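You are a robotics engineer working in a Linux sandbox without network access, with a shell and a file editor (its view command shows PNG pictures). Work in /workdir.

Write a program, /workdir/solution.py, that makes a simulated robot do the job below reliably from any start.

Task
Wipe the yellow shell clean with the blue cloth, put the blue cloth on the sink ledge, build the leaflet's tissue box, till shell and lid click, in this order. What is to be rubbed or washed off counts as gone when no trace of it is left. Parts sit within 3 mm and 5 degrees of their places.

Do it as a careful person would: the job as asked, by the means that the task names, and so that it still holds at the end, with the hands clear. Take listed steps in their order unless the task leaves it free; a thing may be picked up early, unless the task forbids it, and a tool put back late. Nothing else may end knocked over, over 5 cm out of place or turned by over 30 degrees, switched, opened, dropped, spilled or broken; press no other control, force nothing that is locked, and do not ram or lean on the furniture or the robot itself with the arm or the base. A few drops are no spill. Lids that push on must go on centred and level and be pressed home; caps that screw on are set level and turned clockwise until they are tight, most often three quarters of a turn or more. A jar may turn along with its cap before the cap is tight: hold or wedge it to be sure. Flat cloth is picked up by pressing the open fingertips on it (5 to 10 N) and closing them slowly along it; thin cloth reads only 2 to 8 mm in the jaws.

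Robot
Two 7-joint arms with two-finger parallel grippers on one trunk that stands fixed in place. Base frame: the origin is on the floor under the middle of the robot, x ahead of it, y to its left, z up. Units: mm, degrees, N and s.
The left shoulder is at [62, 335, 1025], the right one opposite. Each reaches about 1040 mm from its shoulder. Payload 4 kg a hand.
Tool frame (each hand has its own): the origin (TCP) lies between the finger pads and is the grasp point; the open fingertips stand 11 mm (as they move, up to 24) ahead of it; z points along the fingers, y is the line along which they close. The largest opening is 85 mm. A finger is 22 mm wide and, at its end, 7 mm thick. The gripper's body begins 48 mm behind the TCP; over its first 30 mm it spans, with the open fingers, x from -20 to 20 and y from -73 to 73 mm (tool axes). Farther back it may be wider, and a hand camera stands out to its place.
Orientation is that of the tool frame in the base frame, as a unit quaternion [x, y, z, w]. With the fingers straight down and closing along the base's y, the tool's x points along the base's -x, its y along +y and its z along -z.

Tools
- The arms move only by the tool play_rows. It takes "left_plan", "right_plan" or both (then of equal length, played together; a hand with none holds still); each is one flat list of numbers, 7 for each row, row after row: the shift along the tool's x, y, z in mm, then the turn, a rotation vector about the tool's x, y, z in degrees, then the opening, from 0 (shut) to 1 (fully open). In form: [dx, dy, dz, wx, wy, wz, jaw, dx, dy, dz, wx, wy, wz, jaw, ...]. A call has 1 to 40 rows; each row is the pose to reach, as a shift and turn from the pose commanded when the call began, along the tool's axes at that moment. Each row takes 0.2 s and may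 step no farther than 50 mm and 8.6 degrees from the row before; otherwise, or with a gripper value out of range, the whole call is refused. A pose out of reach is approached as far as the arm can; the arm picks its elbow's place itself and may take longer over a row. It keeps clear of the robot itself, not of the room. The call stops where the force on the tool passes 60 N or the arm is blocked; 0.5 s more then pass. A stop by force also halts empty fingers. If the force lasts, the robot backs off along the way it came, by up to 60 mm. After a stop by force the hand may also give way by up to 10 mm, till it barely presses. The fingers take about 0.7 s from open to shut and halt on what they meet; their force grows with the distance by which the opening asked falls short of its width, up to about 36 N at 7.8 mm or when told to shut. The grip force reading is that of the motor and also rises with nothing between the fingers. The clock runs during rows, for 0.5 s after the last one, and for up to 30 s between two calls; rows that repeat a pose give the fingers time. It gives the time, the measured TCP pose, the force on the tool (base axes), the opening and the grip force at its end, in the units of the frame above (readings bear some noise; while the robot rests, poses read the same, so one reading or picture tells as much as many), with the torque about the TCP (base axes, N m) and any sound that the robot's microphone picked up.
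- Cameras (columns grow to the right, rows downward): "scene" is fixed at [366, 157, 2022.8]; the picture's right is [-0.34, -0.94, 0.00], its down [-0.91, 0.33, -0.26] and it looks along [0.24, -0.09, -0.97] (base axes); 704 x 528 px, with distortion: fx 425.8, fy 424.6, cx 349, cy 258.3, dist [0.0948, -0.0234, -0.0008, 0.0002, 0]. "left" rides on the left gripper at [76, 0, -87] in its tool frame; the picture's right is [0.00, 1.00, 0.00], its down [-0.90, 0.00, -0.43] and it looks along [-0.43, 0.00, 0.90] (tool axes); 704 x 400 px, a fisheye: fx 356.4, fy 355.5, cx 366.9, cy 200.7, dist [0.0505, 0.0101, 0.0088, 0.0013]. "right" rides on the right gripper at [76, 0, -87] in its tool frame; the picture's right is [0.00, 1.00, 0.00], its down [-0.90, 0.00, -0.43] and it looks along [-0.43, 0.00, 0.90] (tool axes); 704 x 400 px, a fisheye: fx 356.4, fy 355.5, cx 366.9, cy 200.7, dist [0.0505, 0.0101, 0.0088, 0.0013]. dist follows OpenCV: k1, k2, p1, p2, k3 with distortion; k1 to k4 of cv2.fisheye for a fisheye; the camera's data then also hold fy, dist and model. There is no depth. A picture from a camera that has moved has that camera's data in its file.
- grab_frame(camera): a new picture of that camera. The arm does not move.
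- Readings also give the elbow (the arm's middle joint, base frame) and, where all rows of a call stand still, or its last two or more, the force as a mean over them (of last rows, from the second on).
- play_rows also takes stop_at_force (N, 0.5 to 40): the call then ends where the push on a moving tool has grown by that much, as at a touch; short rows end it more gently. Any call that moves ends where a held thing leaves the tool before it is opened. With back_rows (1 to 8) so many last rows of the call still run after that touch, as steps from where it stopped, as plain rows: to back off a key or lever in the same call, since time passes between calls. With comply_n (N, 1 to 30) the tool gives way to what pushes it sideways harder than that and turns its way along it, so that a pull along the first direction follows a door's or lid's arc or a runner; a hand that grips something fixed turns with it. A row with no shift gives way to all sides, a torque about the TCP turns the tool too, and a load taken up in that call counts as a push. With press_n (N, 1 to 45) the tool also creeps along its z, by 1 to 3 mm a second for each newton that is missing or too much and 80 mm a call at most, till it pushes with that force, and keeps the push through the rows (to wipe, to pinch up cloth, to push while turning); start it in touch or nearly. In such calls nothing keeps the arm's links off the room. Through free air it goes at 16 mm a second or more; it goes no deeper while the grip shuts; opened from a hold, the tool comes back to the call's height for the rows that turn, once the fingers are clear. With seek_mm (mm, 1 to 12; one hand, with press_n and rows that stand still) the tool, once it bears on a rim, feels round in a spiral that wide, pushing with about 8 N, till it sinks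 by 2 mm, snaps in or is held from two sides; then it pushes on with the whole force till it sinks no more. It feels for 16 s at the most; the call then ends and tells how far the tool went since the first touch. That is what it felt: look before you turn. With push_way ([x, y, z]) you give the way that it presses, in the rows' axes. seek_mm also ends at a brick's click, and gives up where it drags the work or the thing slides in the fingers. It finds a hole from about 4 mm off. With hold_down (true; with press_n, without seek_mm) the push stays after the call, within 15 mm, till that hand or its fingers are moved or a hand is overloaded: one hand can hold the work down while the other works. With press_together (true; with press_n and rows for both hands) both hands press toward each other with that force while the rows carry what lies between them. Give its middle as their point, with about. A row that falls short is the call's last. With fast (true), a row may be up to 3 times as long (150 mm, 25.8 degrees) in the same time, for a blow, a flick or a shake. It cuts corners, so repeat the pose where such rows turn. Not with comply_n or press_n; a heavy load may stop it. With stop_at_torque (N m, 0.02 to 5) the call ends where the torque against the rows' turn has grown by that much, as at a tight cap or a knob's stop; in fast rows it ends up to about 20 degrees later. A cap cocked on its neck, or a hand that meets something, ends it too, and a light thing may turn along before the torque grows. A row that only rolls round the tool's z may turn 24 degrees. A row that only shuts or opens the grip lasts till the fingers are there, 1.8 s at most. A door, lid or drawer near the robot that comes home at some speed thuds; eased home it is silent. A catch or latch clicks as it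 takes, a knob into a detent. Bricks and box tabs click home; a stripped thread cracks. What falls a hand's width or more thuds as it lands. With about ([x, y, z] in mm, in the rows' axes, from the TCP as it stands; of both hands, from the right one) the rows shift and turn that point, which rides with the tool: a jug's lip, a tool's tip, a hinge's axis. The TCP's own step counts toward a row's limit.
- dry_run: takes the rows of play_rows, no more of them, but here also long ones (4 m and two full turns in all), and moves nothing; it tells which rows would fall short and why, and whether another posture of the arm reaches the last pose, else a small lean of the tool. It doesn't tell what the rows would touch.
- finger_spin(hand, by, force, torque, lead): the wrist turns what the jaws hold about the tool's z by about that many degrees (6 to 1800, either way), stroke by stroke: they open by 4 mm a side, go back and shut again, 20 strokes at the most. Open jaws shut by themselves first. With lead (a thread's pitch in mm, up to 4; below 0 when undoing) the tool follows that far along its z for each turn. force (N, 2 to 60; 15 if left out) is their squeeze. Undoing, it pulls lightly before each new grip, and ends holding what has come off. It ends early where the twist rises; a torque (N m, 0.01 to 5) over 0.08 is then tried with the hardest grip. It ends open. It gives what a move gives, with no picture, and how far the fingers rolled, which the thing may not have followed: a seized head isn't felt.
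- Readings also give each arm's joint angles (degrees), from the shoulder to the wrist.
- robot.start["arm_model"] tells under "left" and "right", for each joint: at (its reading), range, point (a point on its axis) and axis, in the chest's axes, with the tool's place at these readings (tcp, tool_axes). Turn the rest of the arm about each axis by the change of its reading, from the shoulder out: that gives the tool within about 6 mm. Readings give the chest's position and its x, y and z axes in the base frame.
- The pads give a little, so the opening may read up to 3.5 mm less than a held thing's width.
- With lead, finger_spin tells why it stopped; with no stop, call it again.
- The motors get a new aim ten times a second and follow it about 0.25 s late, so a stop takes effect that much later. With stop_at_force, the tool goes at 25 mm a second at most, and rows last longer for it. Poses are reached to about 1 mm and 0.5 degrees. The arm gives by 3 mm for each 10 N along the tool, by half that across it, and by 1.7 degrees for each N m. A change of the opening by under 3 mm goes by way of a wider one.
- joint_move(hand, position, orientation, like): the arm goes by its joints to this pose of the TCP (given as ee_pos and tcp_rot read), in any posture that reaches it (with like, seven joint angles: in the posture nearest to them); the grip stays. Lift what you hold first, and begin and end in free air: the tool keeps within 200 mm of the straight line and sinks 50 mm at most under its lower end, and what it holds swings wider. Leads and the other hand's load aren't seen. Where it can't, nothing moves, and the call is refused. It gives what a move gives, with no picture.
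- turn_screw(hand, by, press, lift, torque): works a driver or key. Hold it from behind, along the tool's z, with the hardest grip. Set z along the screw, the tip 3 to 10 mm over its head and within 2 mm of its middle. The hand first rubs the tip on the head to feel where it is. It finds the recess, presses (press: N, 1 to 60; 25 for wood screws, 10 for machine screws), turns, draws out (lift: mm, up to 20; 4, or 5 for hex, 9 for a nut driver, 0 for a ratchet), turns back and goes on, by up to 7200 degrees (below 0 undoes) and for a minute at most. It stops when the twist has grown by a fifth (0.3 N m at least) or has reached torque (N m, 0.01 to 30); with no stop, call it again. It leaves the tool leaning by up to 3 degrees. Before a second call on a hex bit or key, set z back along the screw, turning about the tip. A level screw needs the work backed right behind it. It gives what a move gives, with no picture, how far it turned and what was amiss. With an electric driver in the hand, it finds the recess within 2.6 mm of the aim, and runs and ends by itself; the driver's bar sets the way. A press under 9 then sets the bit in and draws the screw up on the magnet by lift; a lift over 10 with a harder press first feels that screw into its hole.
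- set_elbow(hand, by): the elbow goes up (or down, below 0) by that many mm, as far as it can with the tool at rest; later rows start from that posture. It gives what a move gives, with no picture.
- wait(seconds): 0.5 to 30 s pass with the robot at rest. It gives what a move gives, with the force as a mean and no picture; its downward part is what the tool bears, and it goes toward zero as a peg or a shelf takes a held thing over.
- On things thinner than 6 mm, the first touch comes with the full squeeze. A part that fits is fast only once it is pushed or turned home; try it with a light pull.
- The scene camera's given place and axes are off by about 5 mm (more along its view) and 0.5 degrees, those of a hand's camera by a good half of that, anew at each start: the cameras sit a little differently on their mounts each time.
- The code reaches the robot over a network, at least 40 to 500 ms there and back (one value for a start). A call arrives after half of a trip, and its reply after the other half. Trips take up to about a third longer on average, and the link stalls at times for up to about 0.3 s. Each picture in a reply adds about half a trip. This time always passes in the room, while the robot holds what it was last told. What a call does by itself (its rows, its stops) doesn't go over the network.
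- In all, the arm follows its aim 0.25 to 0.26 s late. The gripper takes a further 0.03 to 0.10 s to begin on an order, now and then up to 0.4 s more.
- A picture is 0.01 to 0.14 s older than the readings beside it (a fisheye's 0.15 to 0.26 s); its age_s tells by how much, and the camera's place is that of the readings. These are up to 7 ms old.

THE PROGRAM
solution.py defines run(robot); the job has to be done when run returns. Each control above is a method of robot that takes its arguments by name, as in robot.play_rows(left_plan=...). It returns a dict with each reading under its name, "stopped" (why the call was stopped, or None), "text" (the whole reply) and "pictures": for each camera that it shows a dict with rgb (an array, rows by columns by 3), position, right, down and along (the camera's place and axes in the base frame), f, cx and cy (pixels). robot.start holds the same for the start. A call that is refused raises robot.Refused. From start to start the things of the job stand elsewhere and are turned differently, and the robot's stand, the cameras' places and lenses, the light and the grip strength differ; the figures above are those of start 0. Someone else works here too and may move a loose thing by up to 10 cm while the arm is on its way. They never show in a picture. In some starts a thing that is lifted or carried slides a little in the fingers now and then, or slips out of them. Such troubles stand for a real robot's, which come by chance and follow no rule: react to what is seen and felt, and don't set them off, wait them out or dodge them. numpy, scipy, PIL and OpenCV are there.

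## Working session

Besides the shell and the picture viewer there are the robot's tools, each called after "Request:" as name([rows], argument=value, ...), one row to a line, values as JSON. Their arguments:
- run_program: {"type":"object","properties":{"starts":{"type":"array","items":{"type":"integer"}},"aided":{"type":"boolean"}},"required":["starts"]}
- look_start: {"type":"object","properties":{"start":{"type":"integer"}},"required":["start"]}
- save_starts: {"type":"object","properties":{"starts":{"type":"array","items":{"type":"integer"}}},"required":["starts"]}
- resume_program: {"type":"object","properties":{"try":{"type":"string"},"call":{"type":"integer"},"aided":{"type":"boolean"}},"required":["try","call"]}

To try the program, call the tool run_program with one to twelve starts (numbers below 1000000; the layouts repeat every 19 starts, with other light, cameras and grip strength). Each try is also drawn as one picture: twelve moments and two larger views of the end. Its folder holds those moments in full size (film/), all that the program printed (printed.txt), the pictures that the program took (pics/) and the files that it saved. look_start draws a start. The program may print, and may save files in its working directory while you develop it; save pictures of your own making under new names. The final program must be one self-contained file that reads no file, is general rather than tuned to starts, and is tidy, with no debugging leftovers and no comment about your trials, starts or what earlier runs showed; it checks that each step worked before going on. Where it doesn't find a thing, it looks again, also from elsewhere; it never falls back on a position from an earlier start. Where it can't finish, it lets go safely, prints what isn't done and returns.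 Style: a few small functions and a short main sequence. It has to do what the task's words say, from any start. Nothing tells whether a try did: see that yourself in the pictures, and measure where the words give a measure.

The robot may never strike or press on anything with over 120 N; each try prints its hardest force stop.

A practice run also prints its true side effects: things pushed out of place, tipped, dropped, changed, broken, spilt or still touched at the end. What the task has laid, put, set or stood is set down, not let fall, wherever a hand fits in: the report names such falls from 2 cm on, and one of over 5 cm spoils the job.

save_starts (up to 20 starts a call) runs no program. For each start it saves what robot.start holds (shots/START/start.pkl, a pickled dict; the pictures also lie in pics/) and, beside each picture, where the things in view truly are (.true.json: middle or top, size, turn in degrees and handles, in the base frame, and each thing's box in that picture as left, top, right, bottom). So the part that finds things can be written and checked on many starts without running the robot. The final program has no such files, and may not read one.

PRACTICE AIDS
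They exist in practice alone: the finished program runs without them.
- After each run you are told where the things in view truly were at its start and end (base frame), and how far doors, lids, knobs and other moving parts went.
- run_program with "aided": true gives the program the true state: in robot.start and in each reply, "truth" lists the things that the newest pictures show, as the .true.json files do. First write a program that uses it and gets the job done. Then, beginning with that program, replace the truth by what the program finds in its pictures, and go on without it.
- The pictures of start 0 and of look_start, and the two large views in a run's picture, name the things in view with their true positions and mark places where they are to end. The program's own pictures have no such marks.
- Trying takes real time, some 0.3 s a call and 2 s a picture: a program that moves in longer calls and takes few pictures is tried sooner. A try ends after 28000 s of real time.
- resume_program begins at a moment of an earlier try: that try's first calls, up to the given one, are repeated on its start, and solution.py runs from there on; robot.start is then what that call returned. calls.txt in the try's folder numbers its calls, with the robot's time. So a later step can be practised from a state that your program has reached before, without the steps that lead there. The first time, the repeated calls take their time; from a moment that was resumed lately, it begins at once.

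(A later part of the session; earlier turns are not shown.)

```bash
cd /workdir; cat src/c_arm.py; cat src/d_job.py
```

```text
# ---------------------------------------------------------------- moving

WRIST, REACH = 309.5, 722.0      # from the TCP back to the wrist; from the shoulder to the wrist
CLEAR = COUNTER + 115            # nothing on the work area stands as high as this


class Arm:
    def __init__(self, robot, side):
        self.robot, self.side, self.reading = robot, side, robot.start
        self.sign = 1 if side == 'left' else -1
        self.shoulder = np.array([60.0, 330 * self.sign, 1025])
        self.rest = shift(380, 400 * self.sign, 1120) @ DOWN
        self.camera = Camera(robot.start['pictures'][side], self.pose)
        self.opening, self.clicked = 85, False
        self.load, self.held = None, None      # what the hand carries, and its pose in the tool

    def read(self, name):
        return np.array(self.reading[f'{self.side}_{name}'], float)

    @property
    def pose(self):
        pose = shift(*self.read('ee_pos'))
        pose[:3, :3] = Rotation.from_quat(self.read('tcp_rot')).as_matrix()
        return pose

    def wrist(self, pose):
        return pose[:3, 3] - WRIST * pose[:3, 2] - self.shoulder

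    def excess(self, pose):
        """By how much a pose is out of reach."""
        return norm(self.wrist(pose)) - REACH

    def heading(self, pose):
        x, y, _ = self.wrist(pose)
        return np.degrees(np.arctan2(y, x))

    def twist(self, pose):
        """The roll of the wrist at a pose."""
        return (yaw_of(pose @ DOWN) - self.heading(pose) + 180) % 360 - 180

    def handier(self, pose):
        """The pose or its half turn, whichever twists the wrist less."""
        return min(pose, pose @ turn(z=180), key=lambda p: abs(self.twist(p)))

    def leaned(self, pose, pivot=None):
        """The pose, leaned outward about a point till it is in reach."""
        pivot = pose[:3, 3] if pivot is None else pivot[:3, 3]
        for _ in range(60):
            if self.excess(pose) <= 0:
                break
            axis = turn(z=self.heading(pose))[:3, 1]
            pose = shift(*pivot) @ turn(*-axis) @ shift(*-pivot) @ pose
        return pose

    def facing(self, point, gap, pitch=0):
        """The pose that sets the camera a gap from a point; at a pitch of 25 it looks down."""
        return self.leaned(point @ DOWN @ turn(y=pitch) @ shift(0.43 * gap - 76, 0, 87 - 0.9 * gap), point)

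    def take_reply(self, reply):
        self.reading = reply
        for sound in re.findall('snap|click|pop', ''.join(re.findall('(?m)^heard.*', reply['text']))):
            self.clicked = sound != 'pop'
        if self.load and (self.read('grip_width') < 1 or 'left the tool' in (reply['stopped'] or '')):
            place = None if self.load is CLOTH else shift(*self.pose[:2, 3], COUNTER)
            self.load = None
            raise Setback('it slipped out of the fingers', place)
        return reply['stopped']

    def play(self, rows, **options):
        plan = {f'{self.side}_plan': np.ravel(rows).astype(float).tolist()}
        return self.take_reply(self.robot.play_rows(**plan, **options))

    def follow(self, goals, step=30, still=0, **options):
        """Goes through poses in straight lines; tells what stopped it, if anything."""
        start = last = self.pose
        path = []
        for goal in goals:
            offset, angles = goal[:3, 3] - last[:3, 3], rotvec(inv(last) @ goal)
            shares = np.linspace(0, 1, int(max(norm(offset) / step, norm(angles) / 8)) + 2)[1:]
            path += [shift(*offset * s) @ last @ turn(*angles * s) for s in shares]
            last = goal
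        path += [last] * still
        for i in range(0, len(path), 40):
            steps = [inv(start) @ pose for pose in path[i:i + 40]]
            stop = self.play([[*s[:3, 3], *rotvec(s), self.opening / 85] for s in steps], **options)
            if stop:
                return stop
            start = start @ steps[-1]

    def feel(self, goal, force=4, step=4):
        """Goes slowly toward a pose; tells whether it touched something on the way."""
        return bool(self.follow([goal], step, stop_at_force=force))

    def rise(self, height, step=15):
        self.follow([self.leaned(shift(z=height) @ self.pose)], step)

    def back_off(self, length):
        self.follow([self.leaned(self.pose @ shift(z=-length))], 15)

    def travel(self, goal, height=CLEAR + 25):
        """Up to a height, across and down to a pose, rolling the wrist the way that it can go."""
        def numbers(pose):
            yaw = self.heading(pose) + self.twist(pose)
            return np.r_[pose[:3, 3], rotvec(pose @ DOWN @ turn(z=-yaw))[:2], yaw]

        start, end = numbers(self.pose), numbers(goal)
        corners = [start, *(np.r_[n[:2], max(n[2], height), n[3:]] for n in (start, end)), end]
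        path = []
        for a, b in zip(corners, corners[1:]):
            count = int(np.ceil(max(norm((b - a)[:3]) / 29, norm((b - a)[3:]) / 7.5)))
            path += [self.leaned(shift(*n[:3]) @ turn(*n[3:5]) @ turn(z=n[5]) @ DOWN)
                     for n in np.linspace(a, b, count + 1)[1:]]
        if self.follow(path) or distance(self.pose, goal) > 25:
            raise Setback('the arm did not get there')

    def settle(self, goal):
        """Takes out the last millimetre that the joints' friction leaves."""
        for _ in range(6):
            offset, angles = goal[:3, 3] - self.pose[:3, 3], rotvec(inv(self.pose) @ goal)
            aside = norm(offset[:2]) + 1.5 * abs(angles[2])
            if aside < 0.5 and abs(offset[2]) < 1.5 and norm(angles) < 0.6:
                return
            self.follow([shift(*0.7 * offset) @ self.pose @ turn(*0.7 * angles)], still=3)

    def unfold(self):
        """Takes the rest pose, in the posture from which the work area is reached."""
        like = [-self.sign * self.heading(self.rest), 25, 0, 75, 0, 80, -self.sign * self.twist(self.rest)]
        self.take_reply(self.robot.joint_move(hand=self.side, position=self.rest[:3, 3].tolist(),
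                                              orientation=[1.0, 0.0, 0.0, 0.0], like=like))

    def park(self):
        if distance(self.pose, self.rest) > 30:
            self.travel(self.rest)

    def grip(self, opening):
        """Opens or shuts the jaws; gives the width that they then read."""
        self.opening, self.load = opening, None
        self.play([[0, 0, 0, 0, 0, 0, opening / 85]])
        return self.read('grip_width')

    def press(self, force):
        self.play([[0, 0, 0, 0, 0, 0, self.opening / 85]] * 5, press_n=force)

    def ease(self):
        """Takes the push off what the hand has pressed on."""
        for _ in range(4):
            push = self.read('wrist_force')[2]
            if push > 3:
                self.rise(0.35 * push)

    def look(self, pose=None):
        """A view from a pose, or from where the hand is."""
        if pose is not None:
            self.travel(pose)
        self.take_reply(self.robot.wait(seconds=0.8))
        picture = self.robot.grab_frame(camera=self.side)['pictures'][self.side]
        return View(picture, self.camera, self.pose, float(self.read('grip_width')))


# ---------------------------------------------------------------- planning

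# Boxes, as their lowest and highest corners, that have to be free of other parts.
BUILD_ROOM = [((-112, -48, -300), (112, 48, 300)), ((-55, -82, 30), (90, 82, 300))]
WIPE_ROOM = [((-110, -130, -300), (110, 50, 300)), ((-120, -230, 30), (120, 0, 300)),
             ((-130, -290, 60), (130, 0, 300)), ((-130, 0, 30), (25, 112, 300))]
ROUND_ABOUT = (0, 0), (1.2, 0), (-1.2, 0), (0, 1.3), (0, -1.3), (2.4, 1), (-2.4, -1), (-1, 2.5), (1, -2.5)
NEVER = 99                       # the count of extra grasps for what cannot be done


def clearance(boxes, frames, points):
    """How near points come to boxes, for one frame or each of many; below zero inside."""
    local = apply(inv(frames), points)
    return np.min([np.maximum(low - local, local - high).max(-1).min(-1)
                   for low, high in np.array(boxes)], 0)


def pinched(part, hold):
    """The part whose jaw figures apply: a hold on the shell's wall is like that on the base's."""
    return BASE if hold[1, 3] else part


def hand_room(part, hold):
    """The boxes, in the tool's axes, that the fingers, the hand's body and its camera take up."""
    inner, outer = pinched(part, hold).width / 2, pinched(part, hold).jaws[0] / 2
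    return [((-12, inner, -48), (12, outer + 14, 22)), ((-12, -outer - 14, -48), (12, -inner, 22)),
            ((-20, inner, -48), (20, outer + 30, -18)), ((-20, -outer - 30, -48), (20, -inner, -18)),
            ((-22, -75, -120), (22, 75, -48)), ((0, -35, -130), (105, 35, -62))]


def squared(grip, hold):
    """A part's pose in the tool, once the pads have centred it and turned it square."""
    off = grip @ hold
    return shift(off[0, 3], 0, off[2, 3]) @ turn(y=rotvec(off)[1]) @ inv(hold)


def rubbing(face, x, z, gap):
    """The cloth hand, slanting down at the shell's -y wall, its fingertips a gap from (x, z)."""
    return face @ shift(x, -36 - gap, z) @ turn(x=60) @ turn(z=90) @ DOWN @ shift(z=-24)


class Bench:
    """The two arms and what is known of the counter."""

    def __init__(self, robot):
        self.arms = self.left, self.right = Arm(robot, 'left'), Arm(robot, 'right')
        self.poses, self.built = {}, []
        self.ledge = self.cloth = self.holder = self.low = self.high = None

    def use(self, arm):
        """Gives the work area over to one arm."""
        self.other(arm).park()
        return arm

    def other(self, arm):
        return self.left if arm is self.right else self.right

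    def nearest(self, pose):
        return min(self.arms, key=lambda arm: arm.excess(pose @ DOWN))

    def others(self, part):
        return np.vstack([apply(pose, p.body) for p, pose in self.poses.items() if p.name != part.name])

    def loose(self):
        """The parts that stand free on the counter."""
        return [part for part in (BASE, PACK, SHELL, POT) if part in self.poses and part not in self.built]

    def crowd(self, part, pose, hold):
        """The other parts that the hand would meet in taking one."""
        return [p for p, place in self.poses.items() if p.name != part.name
                and clearance(hand_room(part, hold), pose @ hold, apply(place, p.body)) < 1]

    def plan(self, part, start, goal, arms=None):
        """The best (arm, start, hold) to carry a part to a goal in one grasp, or None."""
        options, holds = [], part.holds
        if part is SHELL and self.crowd(part, start, holds[0]):
            holds = SHELL_WALLS if goal[2, 3] < COUNTER + 3 else []
        starts = [start @ turn(z=spin) for spin in part.spins]
        if part is POT and distance(start, goal) < 30:
            starts = [start @ turn(z=yaw_of(goal) - yaw_of(start))]
        least = max(self.nearest(start).excess(start @ shift(z=30) @ part.holds[0]), 0)
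        for arm, pose, hold in ((a, p, h) for a in arms or self.arms for p in starts for h in holds):
            excess = arm.excess(shift(z=30) @ pose @ hold)
            if excess > least + 20:
                continue
            pick = arm.leaned(pose @ hold)
            place = goal @ inv(squared(inv(pick) @ pose, hold))
            twist = max(abs(arm.twist(pick)), abs(arm.twist(place)))
            stretch = arm.excess(shift(z=part.mouth + 15) @ place)
            if twist < 140 and stretch < -3:
                room = clearance(hand_room(part, hold), np.array([pick, place]), self.others(part))
                askew = abs((inv(pose) @ pick)[2, 1]) * 100
                cost = (max(excess, -40) + max(stretch, -40) / 2 + max(twist - 70, 0) / 2
                        + 5 * askew - 8 * room.clip(max=12).sum())
                options.append((cost, (arm, pose, hold)))
        return min(options, key=lambda option: option[0])[1] if options else None

    def detours(self, part, start, goal, arms=None):
        return 0 if self.plan(part, start, goal, arms) else 1

    def best_spot(self, part, room, detours, movable=(), aside=20, keep=None):
        """The place for a part that takes the fewest extra grasps, and what is in the way there.

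        detours counts such grasps for a place; keep is a room, with its frame, to stay out of.
        """
        spots = level_poses(grid(*(np.arange(a, b, 15) for a, b in zip(self.low + 45, self.high)),
                                 [COUNTER], range(0, 360, 15 if part is not POT else 90)).reshape(-1, 4))
        bodies = apply(spots, part.body)
        inside = ((bodies[..., :2] > self.low + 12) & (bodies[..., :2] < self.high)).all((1, 2))
        usable = inside & (clearance(*keep, bodies) > 8 if keep else True)
        spots, bodies = spots[usable], bodies[usable]
        others = [p for p in self.poses if p.name != part.name]
        space = np.array([clearance(room, spots, apply(self.poses[p], p.body)) for p in others])
        costs = ([1.2 if p in movable else NEVER for p in others] @ (space < 0)
                 + norm(spots[:, :2, 3] - (self.low[0] + 140, aside), axis=1) / 900
                 - np.where(space < 0, 25, space).min(0).clip(max=25) / 50)
        for p in {PACK, SHELL}.intersection(others).difference(self.built):
            costs += 0.5 * (clearance(p.room, self.poses[p], bodies) < 0)
        cost, best = NEVER / 2, None
        for i in np.argsort(costs):
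            if costs[i] >= cost - 0.2:
                break
            cost, best = min((cost, best), (costs[i] + detours(spots[i]), i), key=lambda c: c[0])
        if best is None:
            raise GiveUp(f'there is no place for the {part.name}')
        return spots[best], [p for p, gap in zip(others, space[:, best]) if gap < 0]

    def move_aside(self, part, keep):
        detours = lambda spot: NEVER * self.detours(part, self.poses[part], spot)
        self.bring(part, self.best_spot(part, part.room, detours, keep=keep)[0])

    def free_spot(self, part, room, detours, aside=20):
        """A place for a part, cleared of what was in the way."""
        movable = self.loose()
        while True:
            spot, in_the_way = self.best_spot(part, room, detours, movable, aside)
            try:
                for other in in_the_way:
                    movable.remove(other)
                    self.persist(other, lambda: self.move_aside(other, (room, spot)))
                return spot
            except GiveUp:
                continue

    # ------------------------------------------------------------ finding things

    def overview(self, arm, x, y, gap=430):
        point = shift(x, y, COUNTER)
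        return self.use(arm).look(arm.facing(point @ turn(z=arm.heading(point @ DOWN) / 2), gap, 25))

    def find_cloth(self, near):
        for dx, dy in ((0, 0), (100, 0), (0, 220), (150, 260)):
            self.cloth = cloth_in(self.overview(self.right, near[0, 3] + dx, near[1, 3] + dy))
            if self.cloth is not None:
                return self.cloth
        raise GiveUp('the cloth is not to be seen')
< truncated lines 316-545 >
... plan = self.plan(part, start, goal, arms)
            if plan is None:
                self.stage(part, goal, arms)
                continue
            arm, self.poses[part], hold = plan
            if self.make_room(arm, part, hold):
                continue
            if goal[2, 3] > COUNTER + 3 and self.built:
                self.inspect(arm)
            pose = self.locate(arm, part, hold)
            if distance(pose, start) < 25 and abs(yaw_of(inv(plan[1]) @ pose)) < 20:
                arm.held, arm.load = self.grasp(arm, part, pose, hold), part
                arm.rise(40 if part is DIVIDER else 28, 7)
                return arm
        raise Setback('it keeps changing its place')

    def hand_over(self, part, goal):
        """One hand lifts a fallen part and holds it out; the other, which is given, takes it by its top."""
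        fallen = part.twin
        givers = sorted(self.arms, key=lambda arm: arm.excess(self.poses[fallen] @ DOWN))
        plans = [self.plan(part, goal, goal, [self.other(giver)]) for giver in givers]
        if not any(plans):
            raise GiveUp(f'the place of the {part.name} is out of reach')
        taker, _, hold = plans[0] or plans[1]
        giver = self.other(taker)
        meeting = (shift(min(self.low[0] + 220, 690), 0, CLEAR + 55)
                   @ turn(x=-45 * giver.sign) @ turn(z=-90 * giver.sign))
        self.fetch(fallen, meeting, [giver])
        giver.travel(meeting @ inv(giver.held), meeting[2, 3])
        self.check_hold(giver)
        pose = max((giver.pose @ giver.held @ fallen.tipping @ turn(z=spin) for spin in part.spins),
                   key=lambda p: distance(p @ hold @ taker.camera.mount, giver.pose @ giver.camera.mount))
        taker.travel(pose @ hold @ shift(z=-80))
        taker.held, taker.load = self.grasp(taker, part, pose, hold), part
        giver.grip(fallen.jaws[0])
        giver.back_off(80)
        giver.grip(85)
        giver.park()
        del self.poses[fallen]
        return taker

    def carry(self, arm, goal):
        """Takes the load to high above a goal; one that would topple if it fell stays low while it can."""
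        over = shift(z=CLEAR + 12 - goal[2, 3]) @ goal @ inv(arm.held)
        self.use(arm)
        if arm.load in (DIVIDER, POT):
            things = self.others(arm.load)
            things = things[things[:, 2] > (arm.pose @ arm.held)[2, 3] - 20, :2]
            line = np.linspace(arm.pose[:2, 3], over[:2, 3], 40)
            free = (norm(line[:, None] - things, axis=2) > 60).all(1)
            last = line[max(np.cumprod(free).sum() - 1, 0)]
            arm.travel(arm.leaned(shift(*last - line[0]) @ arm.pose), 0)
        arm.travel(arm.leaned(over), over[2, 3])
        self.check_hold(arm)

    def set_down(self, arm, goal):
        self.carry(arm, goal)
        place = goal @ inv(arm.held)
        if arm.feel(arm.leaned(shift(z=35) @ place), 4, 6):
            raise Setback('something is in the way')
        arm.feel(arm.leaned(shift(z=-12) @ place))
        self.release(arm, arm.load, goal)

    def release(self, arm, part, pose):
        arm.grip(min(part.jaws[1], arm.read('grip_width') + 15))
        self.poses[part] = pose
        arm.rise(pose[2, 3] + part.size[2] + 40 - arm.pose[2, 3])
        arm.grip(85)

    def bring(self, part, goal):
        self.set_down(self.fetch(part, goal), goal)

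    # ------------------------------------------------------------ wiping

    def marks(self):
        """The dirtier long wall of the shell, as the turn that makes it -y, and the marks on it."""
        arm, found = self.nearest(self.poses[SHELL]), []
        for spin in (0, 180):
            face = self.poses[SHELL] @ turn(z=spin)
            views = [self.use(arm).look(arm.leaned(arm.handier(face @ shift(0, -y, z) @ DOWN),
                                                   face @ shift(z=40)))
                     for y, z in ((140, 160), (205, 150))]
            face = fit(SHELL, views, face, SLIDING)
            if agreement(SHELL, views, face) < 0.4:
                raise Setback('it is not where it was')
            found.append((turn(z=spin), marks_in(views, face)))
        return max(found, key=lambda wall: len(wall[1]))

    def pinch(self, face):
        """How the left hand reaches the shell's +y wall, leaning along it if need be; or None."""
        for pitch in range(0, 41, 5):
            hold = SHELL_WALLS[0] @ turn(y=pitch)
            if self.left.excess(shift(z=50) @ face @ hold) < -10:
                return hold

    def wiping_place(self, spin):
        def detours(face):
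            hand, hold = rubbing(face, 0, 38, 80), self.pinch(face)
            if (hold is None or not -80 < yaw_of(face) < 20 or hand[0, 3] < self.low[0] + 20
                    or not -400 < self.right.excess(hand) < -60):
                return NEVER
            return self.detours(SHELL, self.poses[SHELL], face @ spin) + (tilt_of(hold @ DOWN) / 45) ** 2

        return self.free_spot(SHELL, WIPE_ROOM, detours, -170)

    def present(self, spin):
        """Stands the shell where the left hand can hold it and the right one wipe the dirty wall."""
        face = self.wiping_place(spin)
        self.bring(SHELL, face @ spin)
        hold = spin @ self.pinch(face)
        pose = self.locate(self.left, SHELL, hold)
        if distance(pose, face) > 20 or abs(yaw_of(inv(face @ spin) @ pose)) > 20:
            raise Setback('it is not where it was put')
        self.grasp(self.left, SHELL, pose, hold)
        return pose @ spin

    def take_cloth(self):
        arm = self.right
        for _ in range(4):
            view = arm.look(arm.facing(self.cloth, 260, 15))
            cloth = cloth_in(view)
            if cloth is None:
                raise Setback('the cloth is not where it was')
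            self.cloth = cloth
            arm.grip(51)
            arm.travel(arm.leaned(shift(z=50) @ cloth @ DOWN))
            arm.feel(shift(z=-55) @ arm.pose, 3, 3)
            closing = np.r_[0.6, np.linspace(0.6, 0, 11), 0, 0]
            arm.play([[0, 0, 0, 0, 0, 0, jaw] for jaw in closing], press_n=8)
            arm.opening = 0
            arm.rise(60)
            if arm.read('grip_width') > 1.5:
                arm.load = CLOTH
                return
            arm.grip(85)
        raise Setback('the cloth did not come up')

    def rub(self, face, marks):
        arm = self.right
        low = np.min([*marks, (-30, 0, 30)], 0) - (20, 0, 2)
        high = np.max([*marks, (30, 0, 46)], 0) + (20, 0, 0)
        (left, _, bottom), (right, _, top) = np.clip([low, high], (-80, -99, 24), (80, 99, 60))
        arm.travel(rubbing(face, 0, 45, 100), CLEAR + 150)
        arm.follow([rubbing(face, 0, 38, 40)], 15)
        if not arm.feel(rubbing(face, 0, 38, -5), 5):
            raise Setback('the cloth did not touch it')
        middle = (bottom + top) / 2
        strokes = ((left, middle), (left, bottom), (right, bottom), (right, top), (left, top),
                   (left, middle), (right, middle), (0, middle))
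        for _ in range(3):
            gap = -36 - (inv(face) @ arm.pose @ shift(z=24))[1, 3]
            arm.follow([rubbing(face, x, z, gap) for x, z in strokes], 15, press_n=6,
                       push_way=(inv(arm.pose) @ face)[:3, 1].tolist())
        arm.follow([rubbing(face, 0, 45, 100)], 15)

    def lay_cloth(self):
        """Lays the hanging cloth along the ledge, foot first."""
        arm = self.right
        arm.travel(self.ledge @ shift(0, 45, 150) @ DOWN, CLEAR + 150)
        arm.follow([self.ledge @ shift(0, 40, 110) @ DOWN, self.ledge @ shift(0, -35, 50) @ DOWN], 12)
        arm.feel(self.ledge @ shift(0, -35, 24) @ DOWN, 3)
        arm.grip(50)
        arm.rise(100)
        arm.grip(85)

    def cloth_to_ledge(self):
        """Sees to it that the cloth lies on the ledge."""
        for _ in range(5):
            try:
                if self.right.load:
                    self.lay_cloth()
                x, y = (inv(self.ledge) @ self.find_cloth(self.ledge))[:2, 3]
                if abs(x) < 25 and abs(y) < 70:
                    return
                self.take_cloth()
            except Setback as setback:
                print(f'{CLOTH}: {setback}; trying again')
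                self.let_go()
        raise GiveUp('the cloth would not stay on the ledge')

    def wipe_wall(self, spin, marks):
        self.cloth_to_ledge()
        face = self.present(spin)
        self.take_cloth()
        self.rub(face, marks)
        self.left.grip(BASE.jaws[0])
        self.left.rise(70)
        self.left.grip(85)
        self.left.park()
        self.cloth_to_ledge()

    def wipe_shell(self):
        spin, marks = self.persist(SHELL, self.marks)
        for _ in range(5):
            self.persist(SHELL, lambda: self.wipe_wall(spin, marks))
            spin, marks = self.persist(SHELL, self.marks)
            if not len(marks):
                return
        raise GiveUp('marks are left on the shell')

    # ------------------------------------------------------------ building

    def reaches(self, box, spare=0):
        """Whether the parts from the board can go into a box at this pose."""
        return all(self.plan(part, self.poses[part], shift(z=spare) @ box @ part.seat) for part in ON_BOARD)

    def building_place(self):
        def detours(box):
            if not self.reaches(box, 15):
                return NEVER
            return sum(self.detours(p, self.poses[p], box @ p.seat) for p in (BASE, PACK, SHELL, POT))

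        box = self.poses[BASE]
        if clearance(BUILD_ROOM, box, self.others(BASE)) > 3 and detours(box) < 2:
            return box
        return self.free_spot(BASE, BUILD_ROOM, detours)

    def place_base(self):
        box = self.building_place()
        if box is not self.poses[BASE]:
            self.bring(BASE, box)
        hold = inv(box) @ self.left.handier(box @ shift(z=18) @ DOWN)
        if not self.reaches(self.locate(self.left, BASE, hold)):
            raise Setback('it is out of reach')

    def click(self, arm):
        """Presses ever harder till the tabs click."""
        for force in (6, 10, 13, 16, 20, 25):
            if not arm.clicked:
                arm.press(force)
        arm.ease()
        return arm.clicked

    def insert(self, arm, part):
        """Lowers a part into its seat, trying round about if it catches."""
        seat = self.poses[BASE] @ part.seat
        self.carry(arm, seat)
        for x, y in ROUND_ABOUT:
            goal = seat @ shift(x, y) @ inv(arm.held)
            if part is DIVIDER:
                goal = shift(z=max(seat[2, 3] + 97 - goal[2, 3], 0)) @ goal
            over = shift(z=max(seat[2, 3] + part.mouth + 6, CLEAR - 25) - seat[2, 3]) @ goal
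            if arm.pose[2, 3] > over[2, 3] + 20:
                arm.follow([shift(z=20) @ over], 15)
            mouth = shift(z=part.mouth + 5) @ goal
            if not arm.feel(mouth, 4, 6):
                arm.settle(mouth)
                arm.feel(shift(z=-3) @ goal, 4, 3 if part.mouth < 20 else 5)
            gap = arm.pose[2, 3] - goal[2, 3]
            if gap < {DIVIDER: 40, FRAME: 8, SHELL: 4.5, LID: 4.5}.get(part, 3):
                if not part.clicks or self.click(arm):
                    return
            arm.rise(max(part.mouth + 6 - gap, 8), 5)
            self.check_hold(arm)
        raise Setback('it would not go in')

    def square_stack(self, arm):
        """Lines the frame and the pack up in the middle of the base, between the fingers."""
        arm.grip(80)
        goal = self.poses[BASE] @ FRAME.seat @ shift(z=4) @ DOWN
        goal = min(goal, goal @ turn(z=180), key=lambda pose: norm(rotvec(inv(arm.pose) @ pose)))
        arm.feel(goal)
        arm.settle(goal)
        arm.grip(53)

    def off_seat(self, part):
        return norm((self.poses[BASE] @ part.seat - self.poses[part])[:2, 3])

    def height_of(self, arm, point):
        """Feels with a shut finger how far above a point a top is."""
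        height = self.touch(arm, arm.handier(point @ DOWN), 0)
        arm.rise(40)
        arm.grip(85)
        return height

    def seated(self, part):
        """Whether a part that has been let go sits in its place."""
        if part.clicks:
            return any(arm.clicked for arm in self.arms)
        if self.off_seat(part) > 30:
            return False
        arm = min(self.arms, key=lambda arm: distance(arm.pose, self.poses[BASE]))
        views = self.inspect(arm)
        seat = self.poses[BASE] @ part.seat
        if part is DIVIDER:
            return abs(self.height_of(arm, seat @ turn(z=-90) @ shift(5, 0, part.size[2]))) < 3
        pose = fit(part, views, seat, SLIDING)
        off, askew = inv(seat) @ pose, inv(pose) @ fit(part, views, pose, LOOSE)
        seen = agreement(part, views, pose) > 0.5 and in_colour(part, views, pose[None], 2)[0] > 0.12
        square = abs(yaw_of(off)) < 4 and tilt_of(askew) < 4.5 and abs(askew[2, 3]) < 4.5
        return seen and norm(off[:2, 3]) < 2.5 and (square or part is POT)

    def mend_box(self, part):
        """After a setback, takes a part off the box and sets right what it has shifted there."""
        if part in (FRAME, SHELL, LID) and self.off_seat(part) < 60 and self.poses[part][2, 3] > COUNTER + 4:
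            self.stage(part, self.poses[BASE] @ part.seat)
        if self.built[-1] in (PACK, FRAME) and not self.seated(self.built[-1]):
            below = self.built.pop()
            self.find(below, self.poses[below])
            self.add(below, 1)

    def fit_in(self, part, again):
        if again:
            self.mend_box(part)
        arm = self.fetch(part, self.poses[BASE] @ part.seat)
        self.insert(arm, part)
        if part is FRAME:
            self.square_stack(arm)
        self.release(arm, part, self.poses[BASE] @ part.seat)
        if not self.seated(part):
            raise Setback('it is not in its place')

    def add(self, part, tries=0):
        tries = itertools.count(tries)
        self.left.clicked = self.right.clicked = False
        self.persist(part, lambda: self.fit_in(part, next(tries)), lambda: self.seated(part))
        self.poses[part] = self.poses[BASE] @ part.seat
        self.built.append(part)

    def build(self):
        self.persist(BASE, self.place_base)
        self.built.append(BASE)
        for part in PARTS[1:]:
            self.add(part)


def run(robot):
    bench = Bench(robot)
    steps = [('finding the things', bench.survey), ('wiping the shell', bench.wipe_shell),
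             ('putting the cloth on the ledge', bench.cloth_to_ledge), ('building the box', bench.build)]
    try:
        while steps:
            steps[0][1]()
            steps.pop(0)
    except Exception as reason:
        print(f'Stopped: {reason}. Not done: {", ".join(name for name, _ in steps)}.')
    with contextlib.suppress(Setback, robot.Refused):
        bench.let_go()
        for arm in bench.arms:
            arm.park()
```

```bash
cd /workdir; sed -n 150,392p src/d_job.py
```

```text
    def find_cloth(self, near):
        for dx, dy in ((0, 0), (100, 0), (0, 220), (150, 260)):
            self.cloth = cloth_in(self.overview(self.right, near[0, 3] + dx, near[1, 3] + dy))
            if self.cloth is not None:
                return self.cloth
        raise GiveUp('the cloth is not to be seen')

    def overviews(self):
        """Views of the whole counter from the ledge to the parts board."""
        x, y = self.low
        return [self.overview(arm, x + dx, y + dy)
                for arm, dy in ((self.right, 170), (self.left, 600)) for dx in (130, 300)]

    def spot(self, shapes, views, middle, span):
        """Searches views round a point for a part in any of its shapes; tells whether it was there."""
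        part, found = shapes[0], []
        heights = {0, 22 if part in (FRAME, LID) else 8}
        if self.built:
            heights |= {22, 36, part.seat[2, 3]}
        for shape in shapes:
            in_holder = shape is DIVIDER and self.holder is not None
            near, reach = (self.holder, 10) if in_holder else (middle, span)
            if shape is FALLEN_DIVIDER:
                views = [view.without([apply(self.poses[BASE], BASE.body)]) for view in views]
            pose = search(shape, views, near - reach, near + reach, [COUNTER + h for h in heights])
            shown = max(view.shows(apply(pose, shape.body)) for view in views)
            if shape is not FALLEN_DIVIDER or shown > 0.6:
                found.append((agreement(shape, views, pose), shape, pose))
        share, shape, pose = max(found, key=lambda candidate: candidate[0], default=(0, None, None))
        if share < {DIVIDER: 0.62, FALLEN_DIVIDER: 0.75}.get(shape, 0.5):
            return False
        self.poses.pop(part.twin, None)
        self.poses[part] = levelled(pose)
        self.poses[shape] = oriented(shape, views, pose if tilt_of(pose) > 4 else levelled(pose))
        return True

    def spot_anywhere(self, shapes, views):
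        return self.spot(shapes, views, self.low + (240, 400), np.array([240, 480]))

    def find(self, part, near):
        """Looks for a part afresh, standing or fallen, near a pose first, then all over."""
        arm, middle = self.nearest(near), near[:2, 3]
        shapes = [part, part.twin] if part.twin else [part]
        for offsets in (((-20, -70), (30, 70)), ((-110, 30), (90, -30))):
            views = [self.overview(arm, *(middle + offset), 340) for offset in offsets]
            if self.spot(shapes, views, middle, 200):
                return
        if not self.spot_anywhere(shapes, self.overviews()):
            raise GiveUp(f'the {part.name} is not to be seen')

    def calibrate(self, arm):
        """Finds how the camera sits on the hand, from the shell seen at several turns of the wrist."""
        top = shift(*self.poses[SHELL][:3, 3]) @ shift(z=SHELL.size[2])
        top = top @ turn(z=arm.heading(top @ DOWN))
        mount, pose = arm.camera.mount, on_counter(self.poses[SHELL])
        views = [self.use(arm).look(arm.facing(top @ shift(y=y) @ turn(z=yaw), gap, pitch))
                 for y, yaw, gap, pitch in ((0, 100, 240, 0), (90, 0, 230, 0), (0, 0, 290, 25),
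                                            (-90, 0, 230, 0), (0, -100, 240, 0))]
        pose = fit(SHELL, views, pose, SLIDING + MOUNT, (14, 10, 7, 5, 3, 2, 1.5, 1, 1))
        if min(agreement(SHELL, [view], pose) for view in views) < 0.45:
            arm.camera.mount = mount
            raise Setback('the views of the shell disagree')
        self.poses[SHELL] = oriented(SHELL, views, pose)

    def survey(self):
        """Finds the cloth on its ledge and all parts, and sets the bounds of the work area."""
        for arm in self.arms:
            arm.unfold()
        self.ledge = shift(*self.find_cloth(shift(470, -440))[:3, 3]) @ shift(-4, -30)
        self.low = self.ledge[:2, 3] + (-53, 155)
        views = self.overviews()
        for view in views[1::2]:
            view.camera.white = np.median(chroma(view.rgb[60:300, 150:550]), (0, 1))
        for part in (SHELL, BASE, PACK, POT, LID, FRAME, DIVIDER):
            near = self.poses[LID] if part is DIVIDER else shift(*self.low + (200, 350))
            if not (self.spot([part], views, near[:2, 3], 170) if part is DIVIDER
                    else self.spot_anywhere([part], views)):
                self.find(part, near)
            if part is SHELL:
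                for arm in self.arms:
                    self.persist(SHELL, lambda: self.calibrate(arm))
        self.holder = self.poses[DIVIDER][:2, 3]
        self.high = np.array([self.low[0] + 420, self.holder[1] - 60])

    def locate(self, arm, part, hold):
        """Measures a part from across and from just above its grasp, where the hand then stays."""
        guess, things = self.poses[part], self.others(part)
        beside = things[norm(things[:, :2] - (guess @ hold)[:2, 3], axis=1) < 85, 2] - guess[2, 3]
        height = max([part.size[2] + 32, *beside + 25])
        above = shift(z=height - hold[2, 3]) @ hold
        over = levelled(guess) @ turn(z=90) @ shift(z=max(part.size[2] + 85, height + 25))
        views = [self.use(arm).look(arm.leaned(arm.handier(over @ DOWN) @ shift(10), guess))]
        pose = fit(part, views, guess, SLIDING, (10, 6, 4, 2.5, 1.5))
        views.append(arm.look(arm.leaned(pose @ above, pose @ hold)))
        pose = best_fit(part, views, [pose, fit(part, views, pose, LEVEL)], LOOSE)
        if tilt_of(pose) < 2.5:
            pose = fit(part, views, levelled(pose), LEVEL, (2.5, 1.5, 1))
        if min(agreement(part, [view], pose) for view in views) < (0.4 if part is BASE else 0.45):
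            raise Setback('it is not where it was')
        if part is POT:
            pose = pose @ turn(z=yaw_of(guess) - yaw_of(pose))
        self.poses[part] = oriented(part, views, pose)
        return self.poses[part]

    def inspect(self, arm):
        """Measures the box as far as it is built; gives the views."""
        anchor = SHELL if SHELL in self.built else BASE
        for _ in range(3):
            guess = self.poses[anchor]
            top = arm.handier(guess @ shift(z=anchor.size[2]) @ DOWN)
            views = [self.use(arm).look(arm.leaned(top @ shift(x, y, -105), top))
                     for x, y in ((20, -18), (-15, 18))]
            cover = [apply(self.poses[part], part.body) for part in self.built
                     if part in ((PACK, FRAME) if anchor is BASE else (POT, LID))]
            bare = [view.without(cover) for view in views]
            pose = best_fit(anchor, bare, [guess @ shift(x) for x in range(-18, 19, 6)], SLIDING)
            found = agreement(anchor, bare, pose) > 0.55
            if not found:
                self.find(anchor, guess)
                pose = self.poses[anchor]
            self.poses.update({part: on_counter(pose) @ part.seat for part in self.built})
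            if found:
                return views
        raise GiveUp('the box is not to be made out')

    def check_hold(self, arm):
        """Sees anew where the load is in the hand, since it may have slid down."""
        if arm.load not in (BASE, DIVIDER):
            views = [arm.look()]
            guesses = [shift(z=-z) @ arm.pose @ arm.held for z in range(0, 28, 7)]
            pose = best_fit(arm.load, views, guesses, HELD)
            if agreement(arm.load, views, pose) > 0.5:
                arm.held = inv(arm.pose) @ pose

    # ------------------------------------------------------------ handling parts

    def persist(self, part, step, done=lambda: False):
        """Repeats a step after each setback, with the hands clear and the things found again."""
        for attempt in range(8):
            try:
                return step()
            except Setback as setback:
                print(f'{part.name}: {setback}; trying again')
                if setback.dropped_at is not None:
                    self.poses[part] = setback.dropped_at
            self.let_go()
            with contextlib.suppress(Setback):
                if done():
                    return
                neighbours = [p for p in self.loose() if p is not part] if attempt % 2 else []
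                for thing in [*neighbours, part]:
                    self.find(thing, self.poses[thing])
        raise GiveUp(f'the {part.name} could not be handled')

    def let_go(self):
        """Puts back what the hands still hold, then opens and raises them."""
        for arm in sorted(self.arms, key=lambda arm: bool(arm.load)):
            with contextlib.suppress(Setback):
                if arm.load is CLOTH:
                    self.lay_cloth()
                elif arm.load:
                    self.set_down(arm, self.poses[arm.load])
            if arm.load:
                arm.load = None
                arm.feel(shift(z=COUNTER + 26 - arm.pose[2, 3]) @ arm.pose)
            if arm.opening < 85:
                arm.grip(min(arm.read('grip_width') + 6, 85))
                arm.back_off(max(CLEAR + 25 - arm.pose[2, 3], 40))
                arm.grip(85)

    def grasp(self, arm, part, pose, hold):
        """Closes the hand on a part from just above it; gives the part's pose in the tool."""
        goal = arm.leaned(pose @ hold)
        arm.grip(pinched(part, hold).jaws[0])
        above = goal @ shift(z=(part.size[2] + 32 - hold[2, 3]) / hold[2, 2])
        if arm.feel(above, 6, 6):
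            raise Setback('the fingers met something')
        arm.settle(above)
        if arm.feel(goal, 6, 6) and distance(arm.pose, goal) > 4:
            raise Setback('the fingers met something')
        arm.settle(goal)
        held = squared(inv(arm.pose) @ pose, hold)
        askew = abs((inv(pose) @ goal)[2, 1])
        if not -2.5 < arm.grip(0) - pinched(part, hold).width < 2.5 + 40 * askew:
            raise Setback('the grasp missed')
        return held

    def touch(self, arm, tips, opening):
        """Lightly presses the fingertips on a top that is expected at a pose; tells how much higher it is."""
        goal = arm.leaned(tips @ shift(z=-fingertip(opening)), tips)
        arm.grip(opening)
        arm.travel(shift(z=25) @ goal, 0)
        if arm.feel(shift(z=-6) @ goal, 4, 3):
            arm.press(6)
        return arm.pose[2, 3] - goal[2, 3]

    def drag(self, arm, part, obstacle):
        """Slides a flat part sideways under the fingertips, away from an obstacle."""
        pose = levelled(self.poses[part])
        side = -np.sign((inv(pose) @ self.poses[obstacle])[1, 3])
        far_edge = pose @ shift(0, side * (part.size[1] / 2 - 8), part.patch[0, 0, 2])
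        tips = far_edge @ turn(z=90 * side) @ DOWN
        tips = tips if abs(arm.twist(tips)) < 140 else arm.handier(tips)
        self.use(arm).travel(arm.leaned(shift(z=CLEAR + 25 - tips[2, 3]) @ tips))
        self.touch(arm, tips, 24)
        way = shift(*45 * side * pose[:3, 1])
        arm.follow([way @ arm.pose], 4, press_n=6)
        arm.rise(CLEAR + 25 - arm.pose[2, 3])
        arm.grip(85)
        self.find(part.twin or part, way @ pose)

    def make_room(self, arm, part, hold):
        """Parts a part from a neighbour that the hand would meet; tells whether there was one."""
        pose = self.poses[part]
        for other in self.crowd(part, pose, hold):
            if other in (SHELL, POT) and other not in self.built and part.name != POT.name:
                self.persist(other, lambda: self.move_aside(other, (part.room, pose)))
                return True
            if part in (FRAME, LID, FALLEN_DIVIDER) and pose[2, 3] < COUNTER + 15:
                self.drag(arm, part, other)
                return True

    def stage(self, part, goal, arms=None):
        """Puts a part on a free place from which one grasp takes it to a goal."""
        def detours(spot):
            return NEVER * (self.detours(part, spot, goal, arms) or self.detours(part, self.poses[part], spot))

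        self.bring(part, self.free_spot(part, part.room, detours))

    def fetch(self, part, goal, arms=None):
        """Picks a part up for a goal, by way of another place if need be; gives the arm."""
        if part.twin in self.poses and part.tipping is None:
            return self.hand_over(part, goal)
        for _ in range(5):
            start = self.poses[part]
            plan = self.plan(part, start, goal, arms)
            if plan is None:
                self.stage(part, goal, arms)
                continue
            arm, self.poses[part], hold = plan
            if self.make_room(arm, part, hold):
                continue
```

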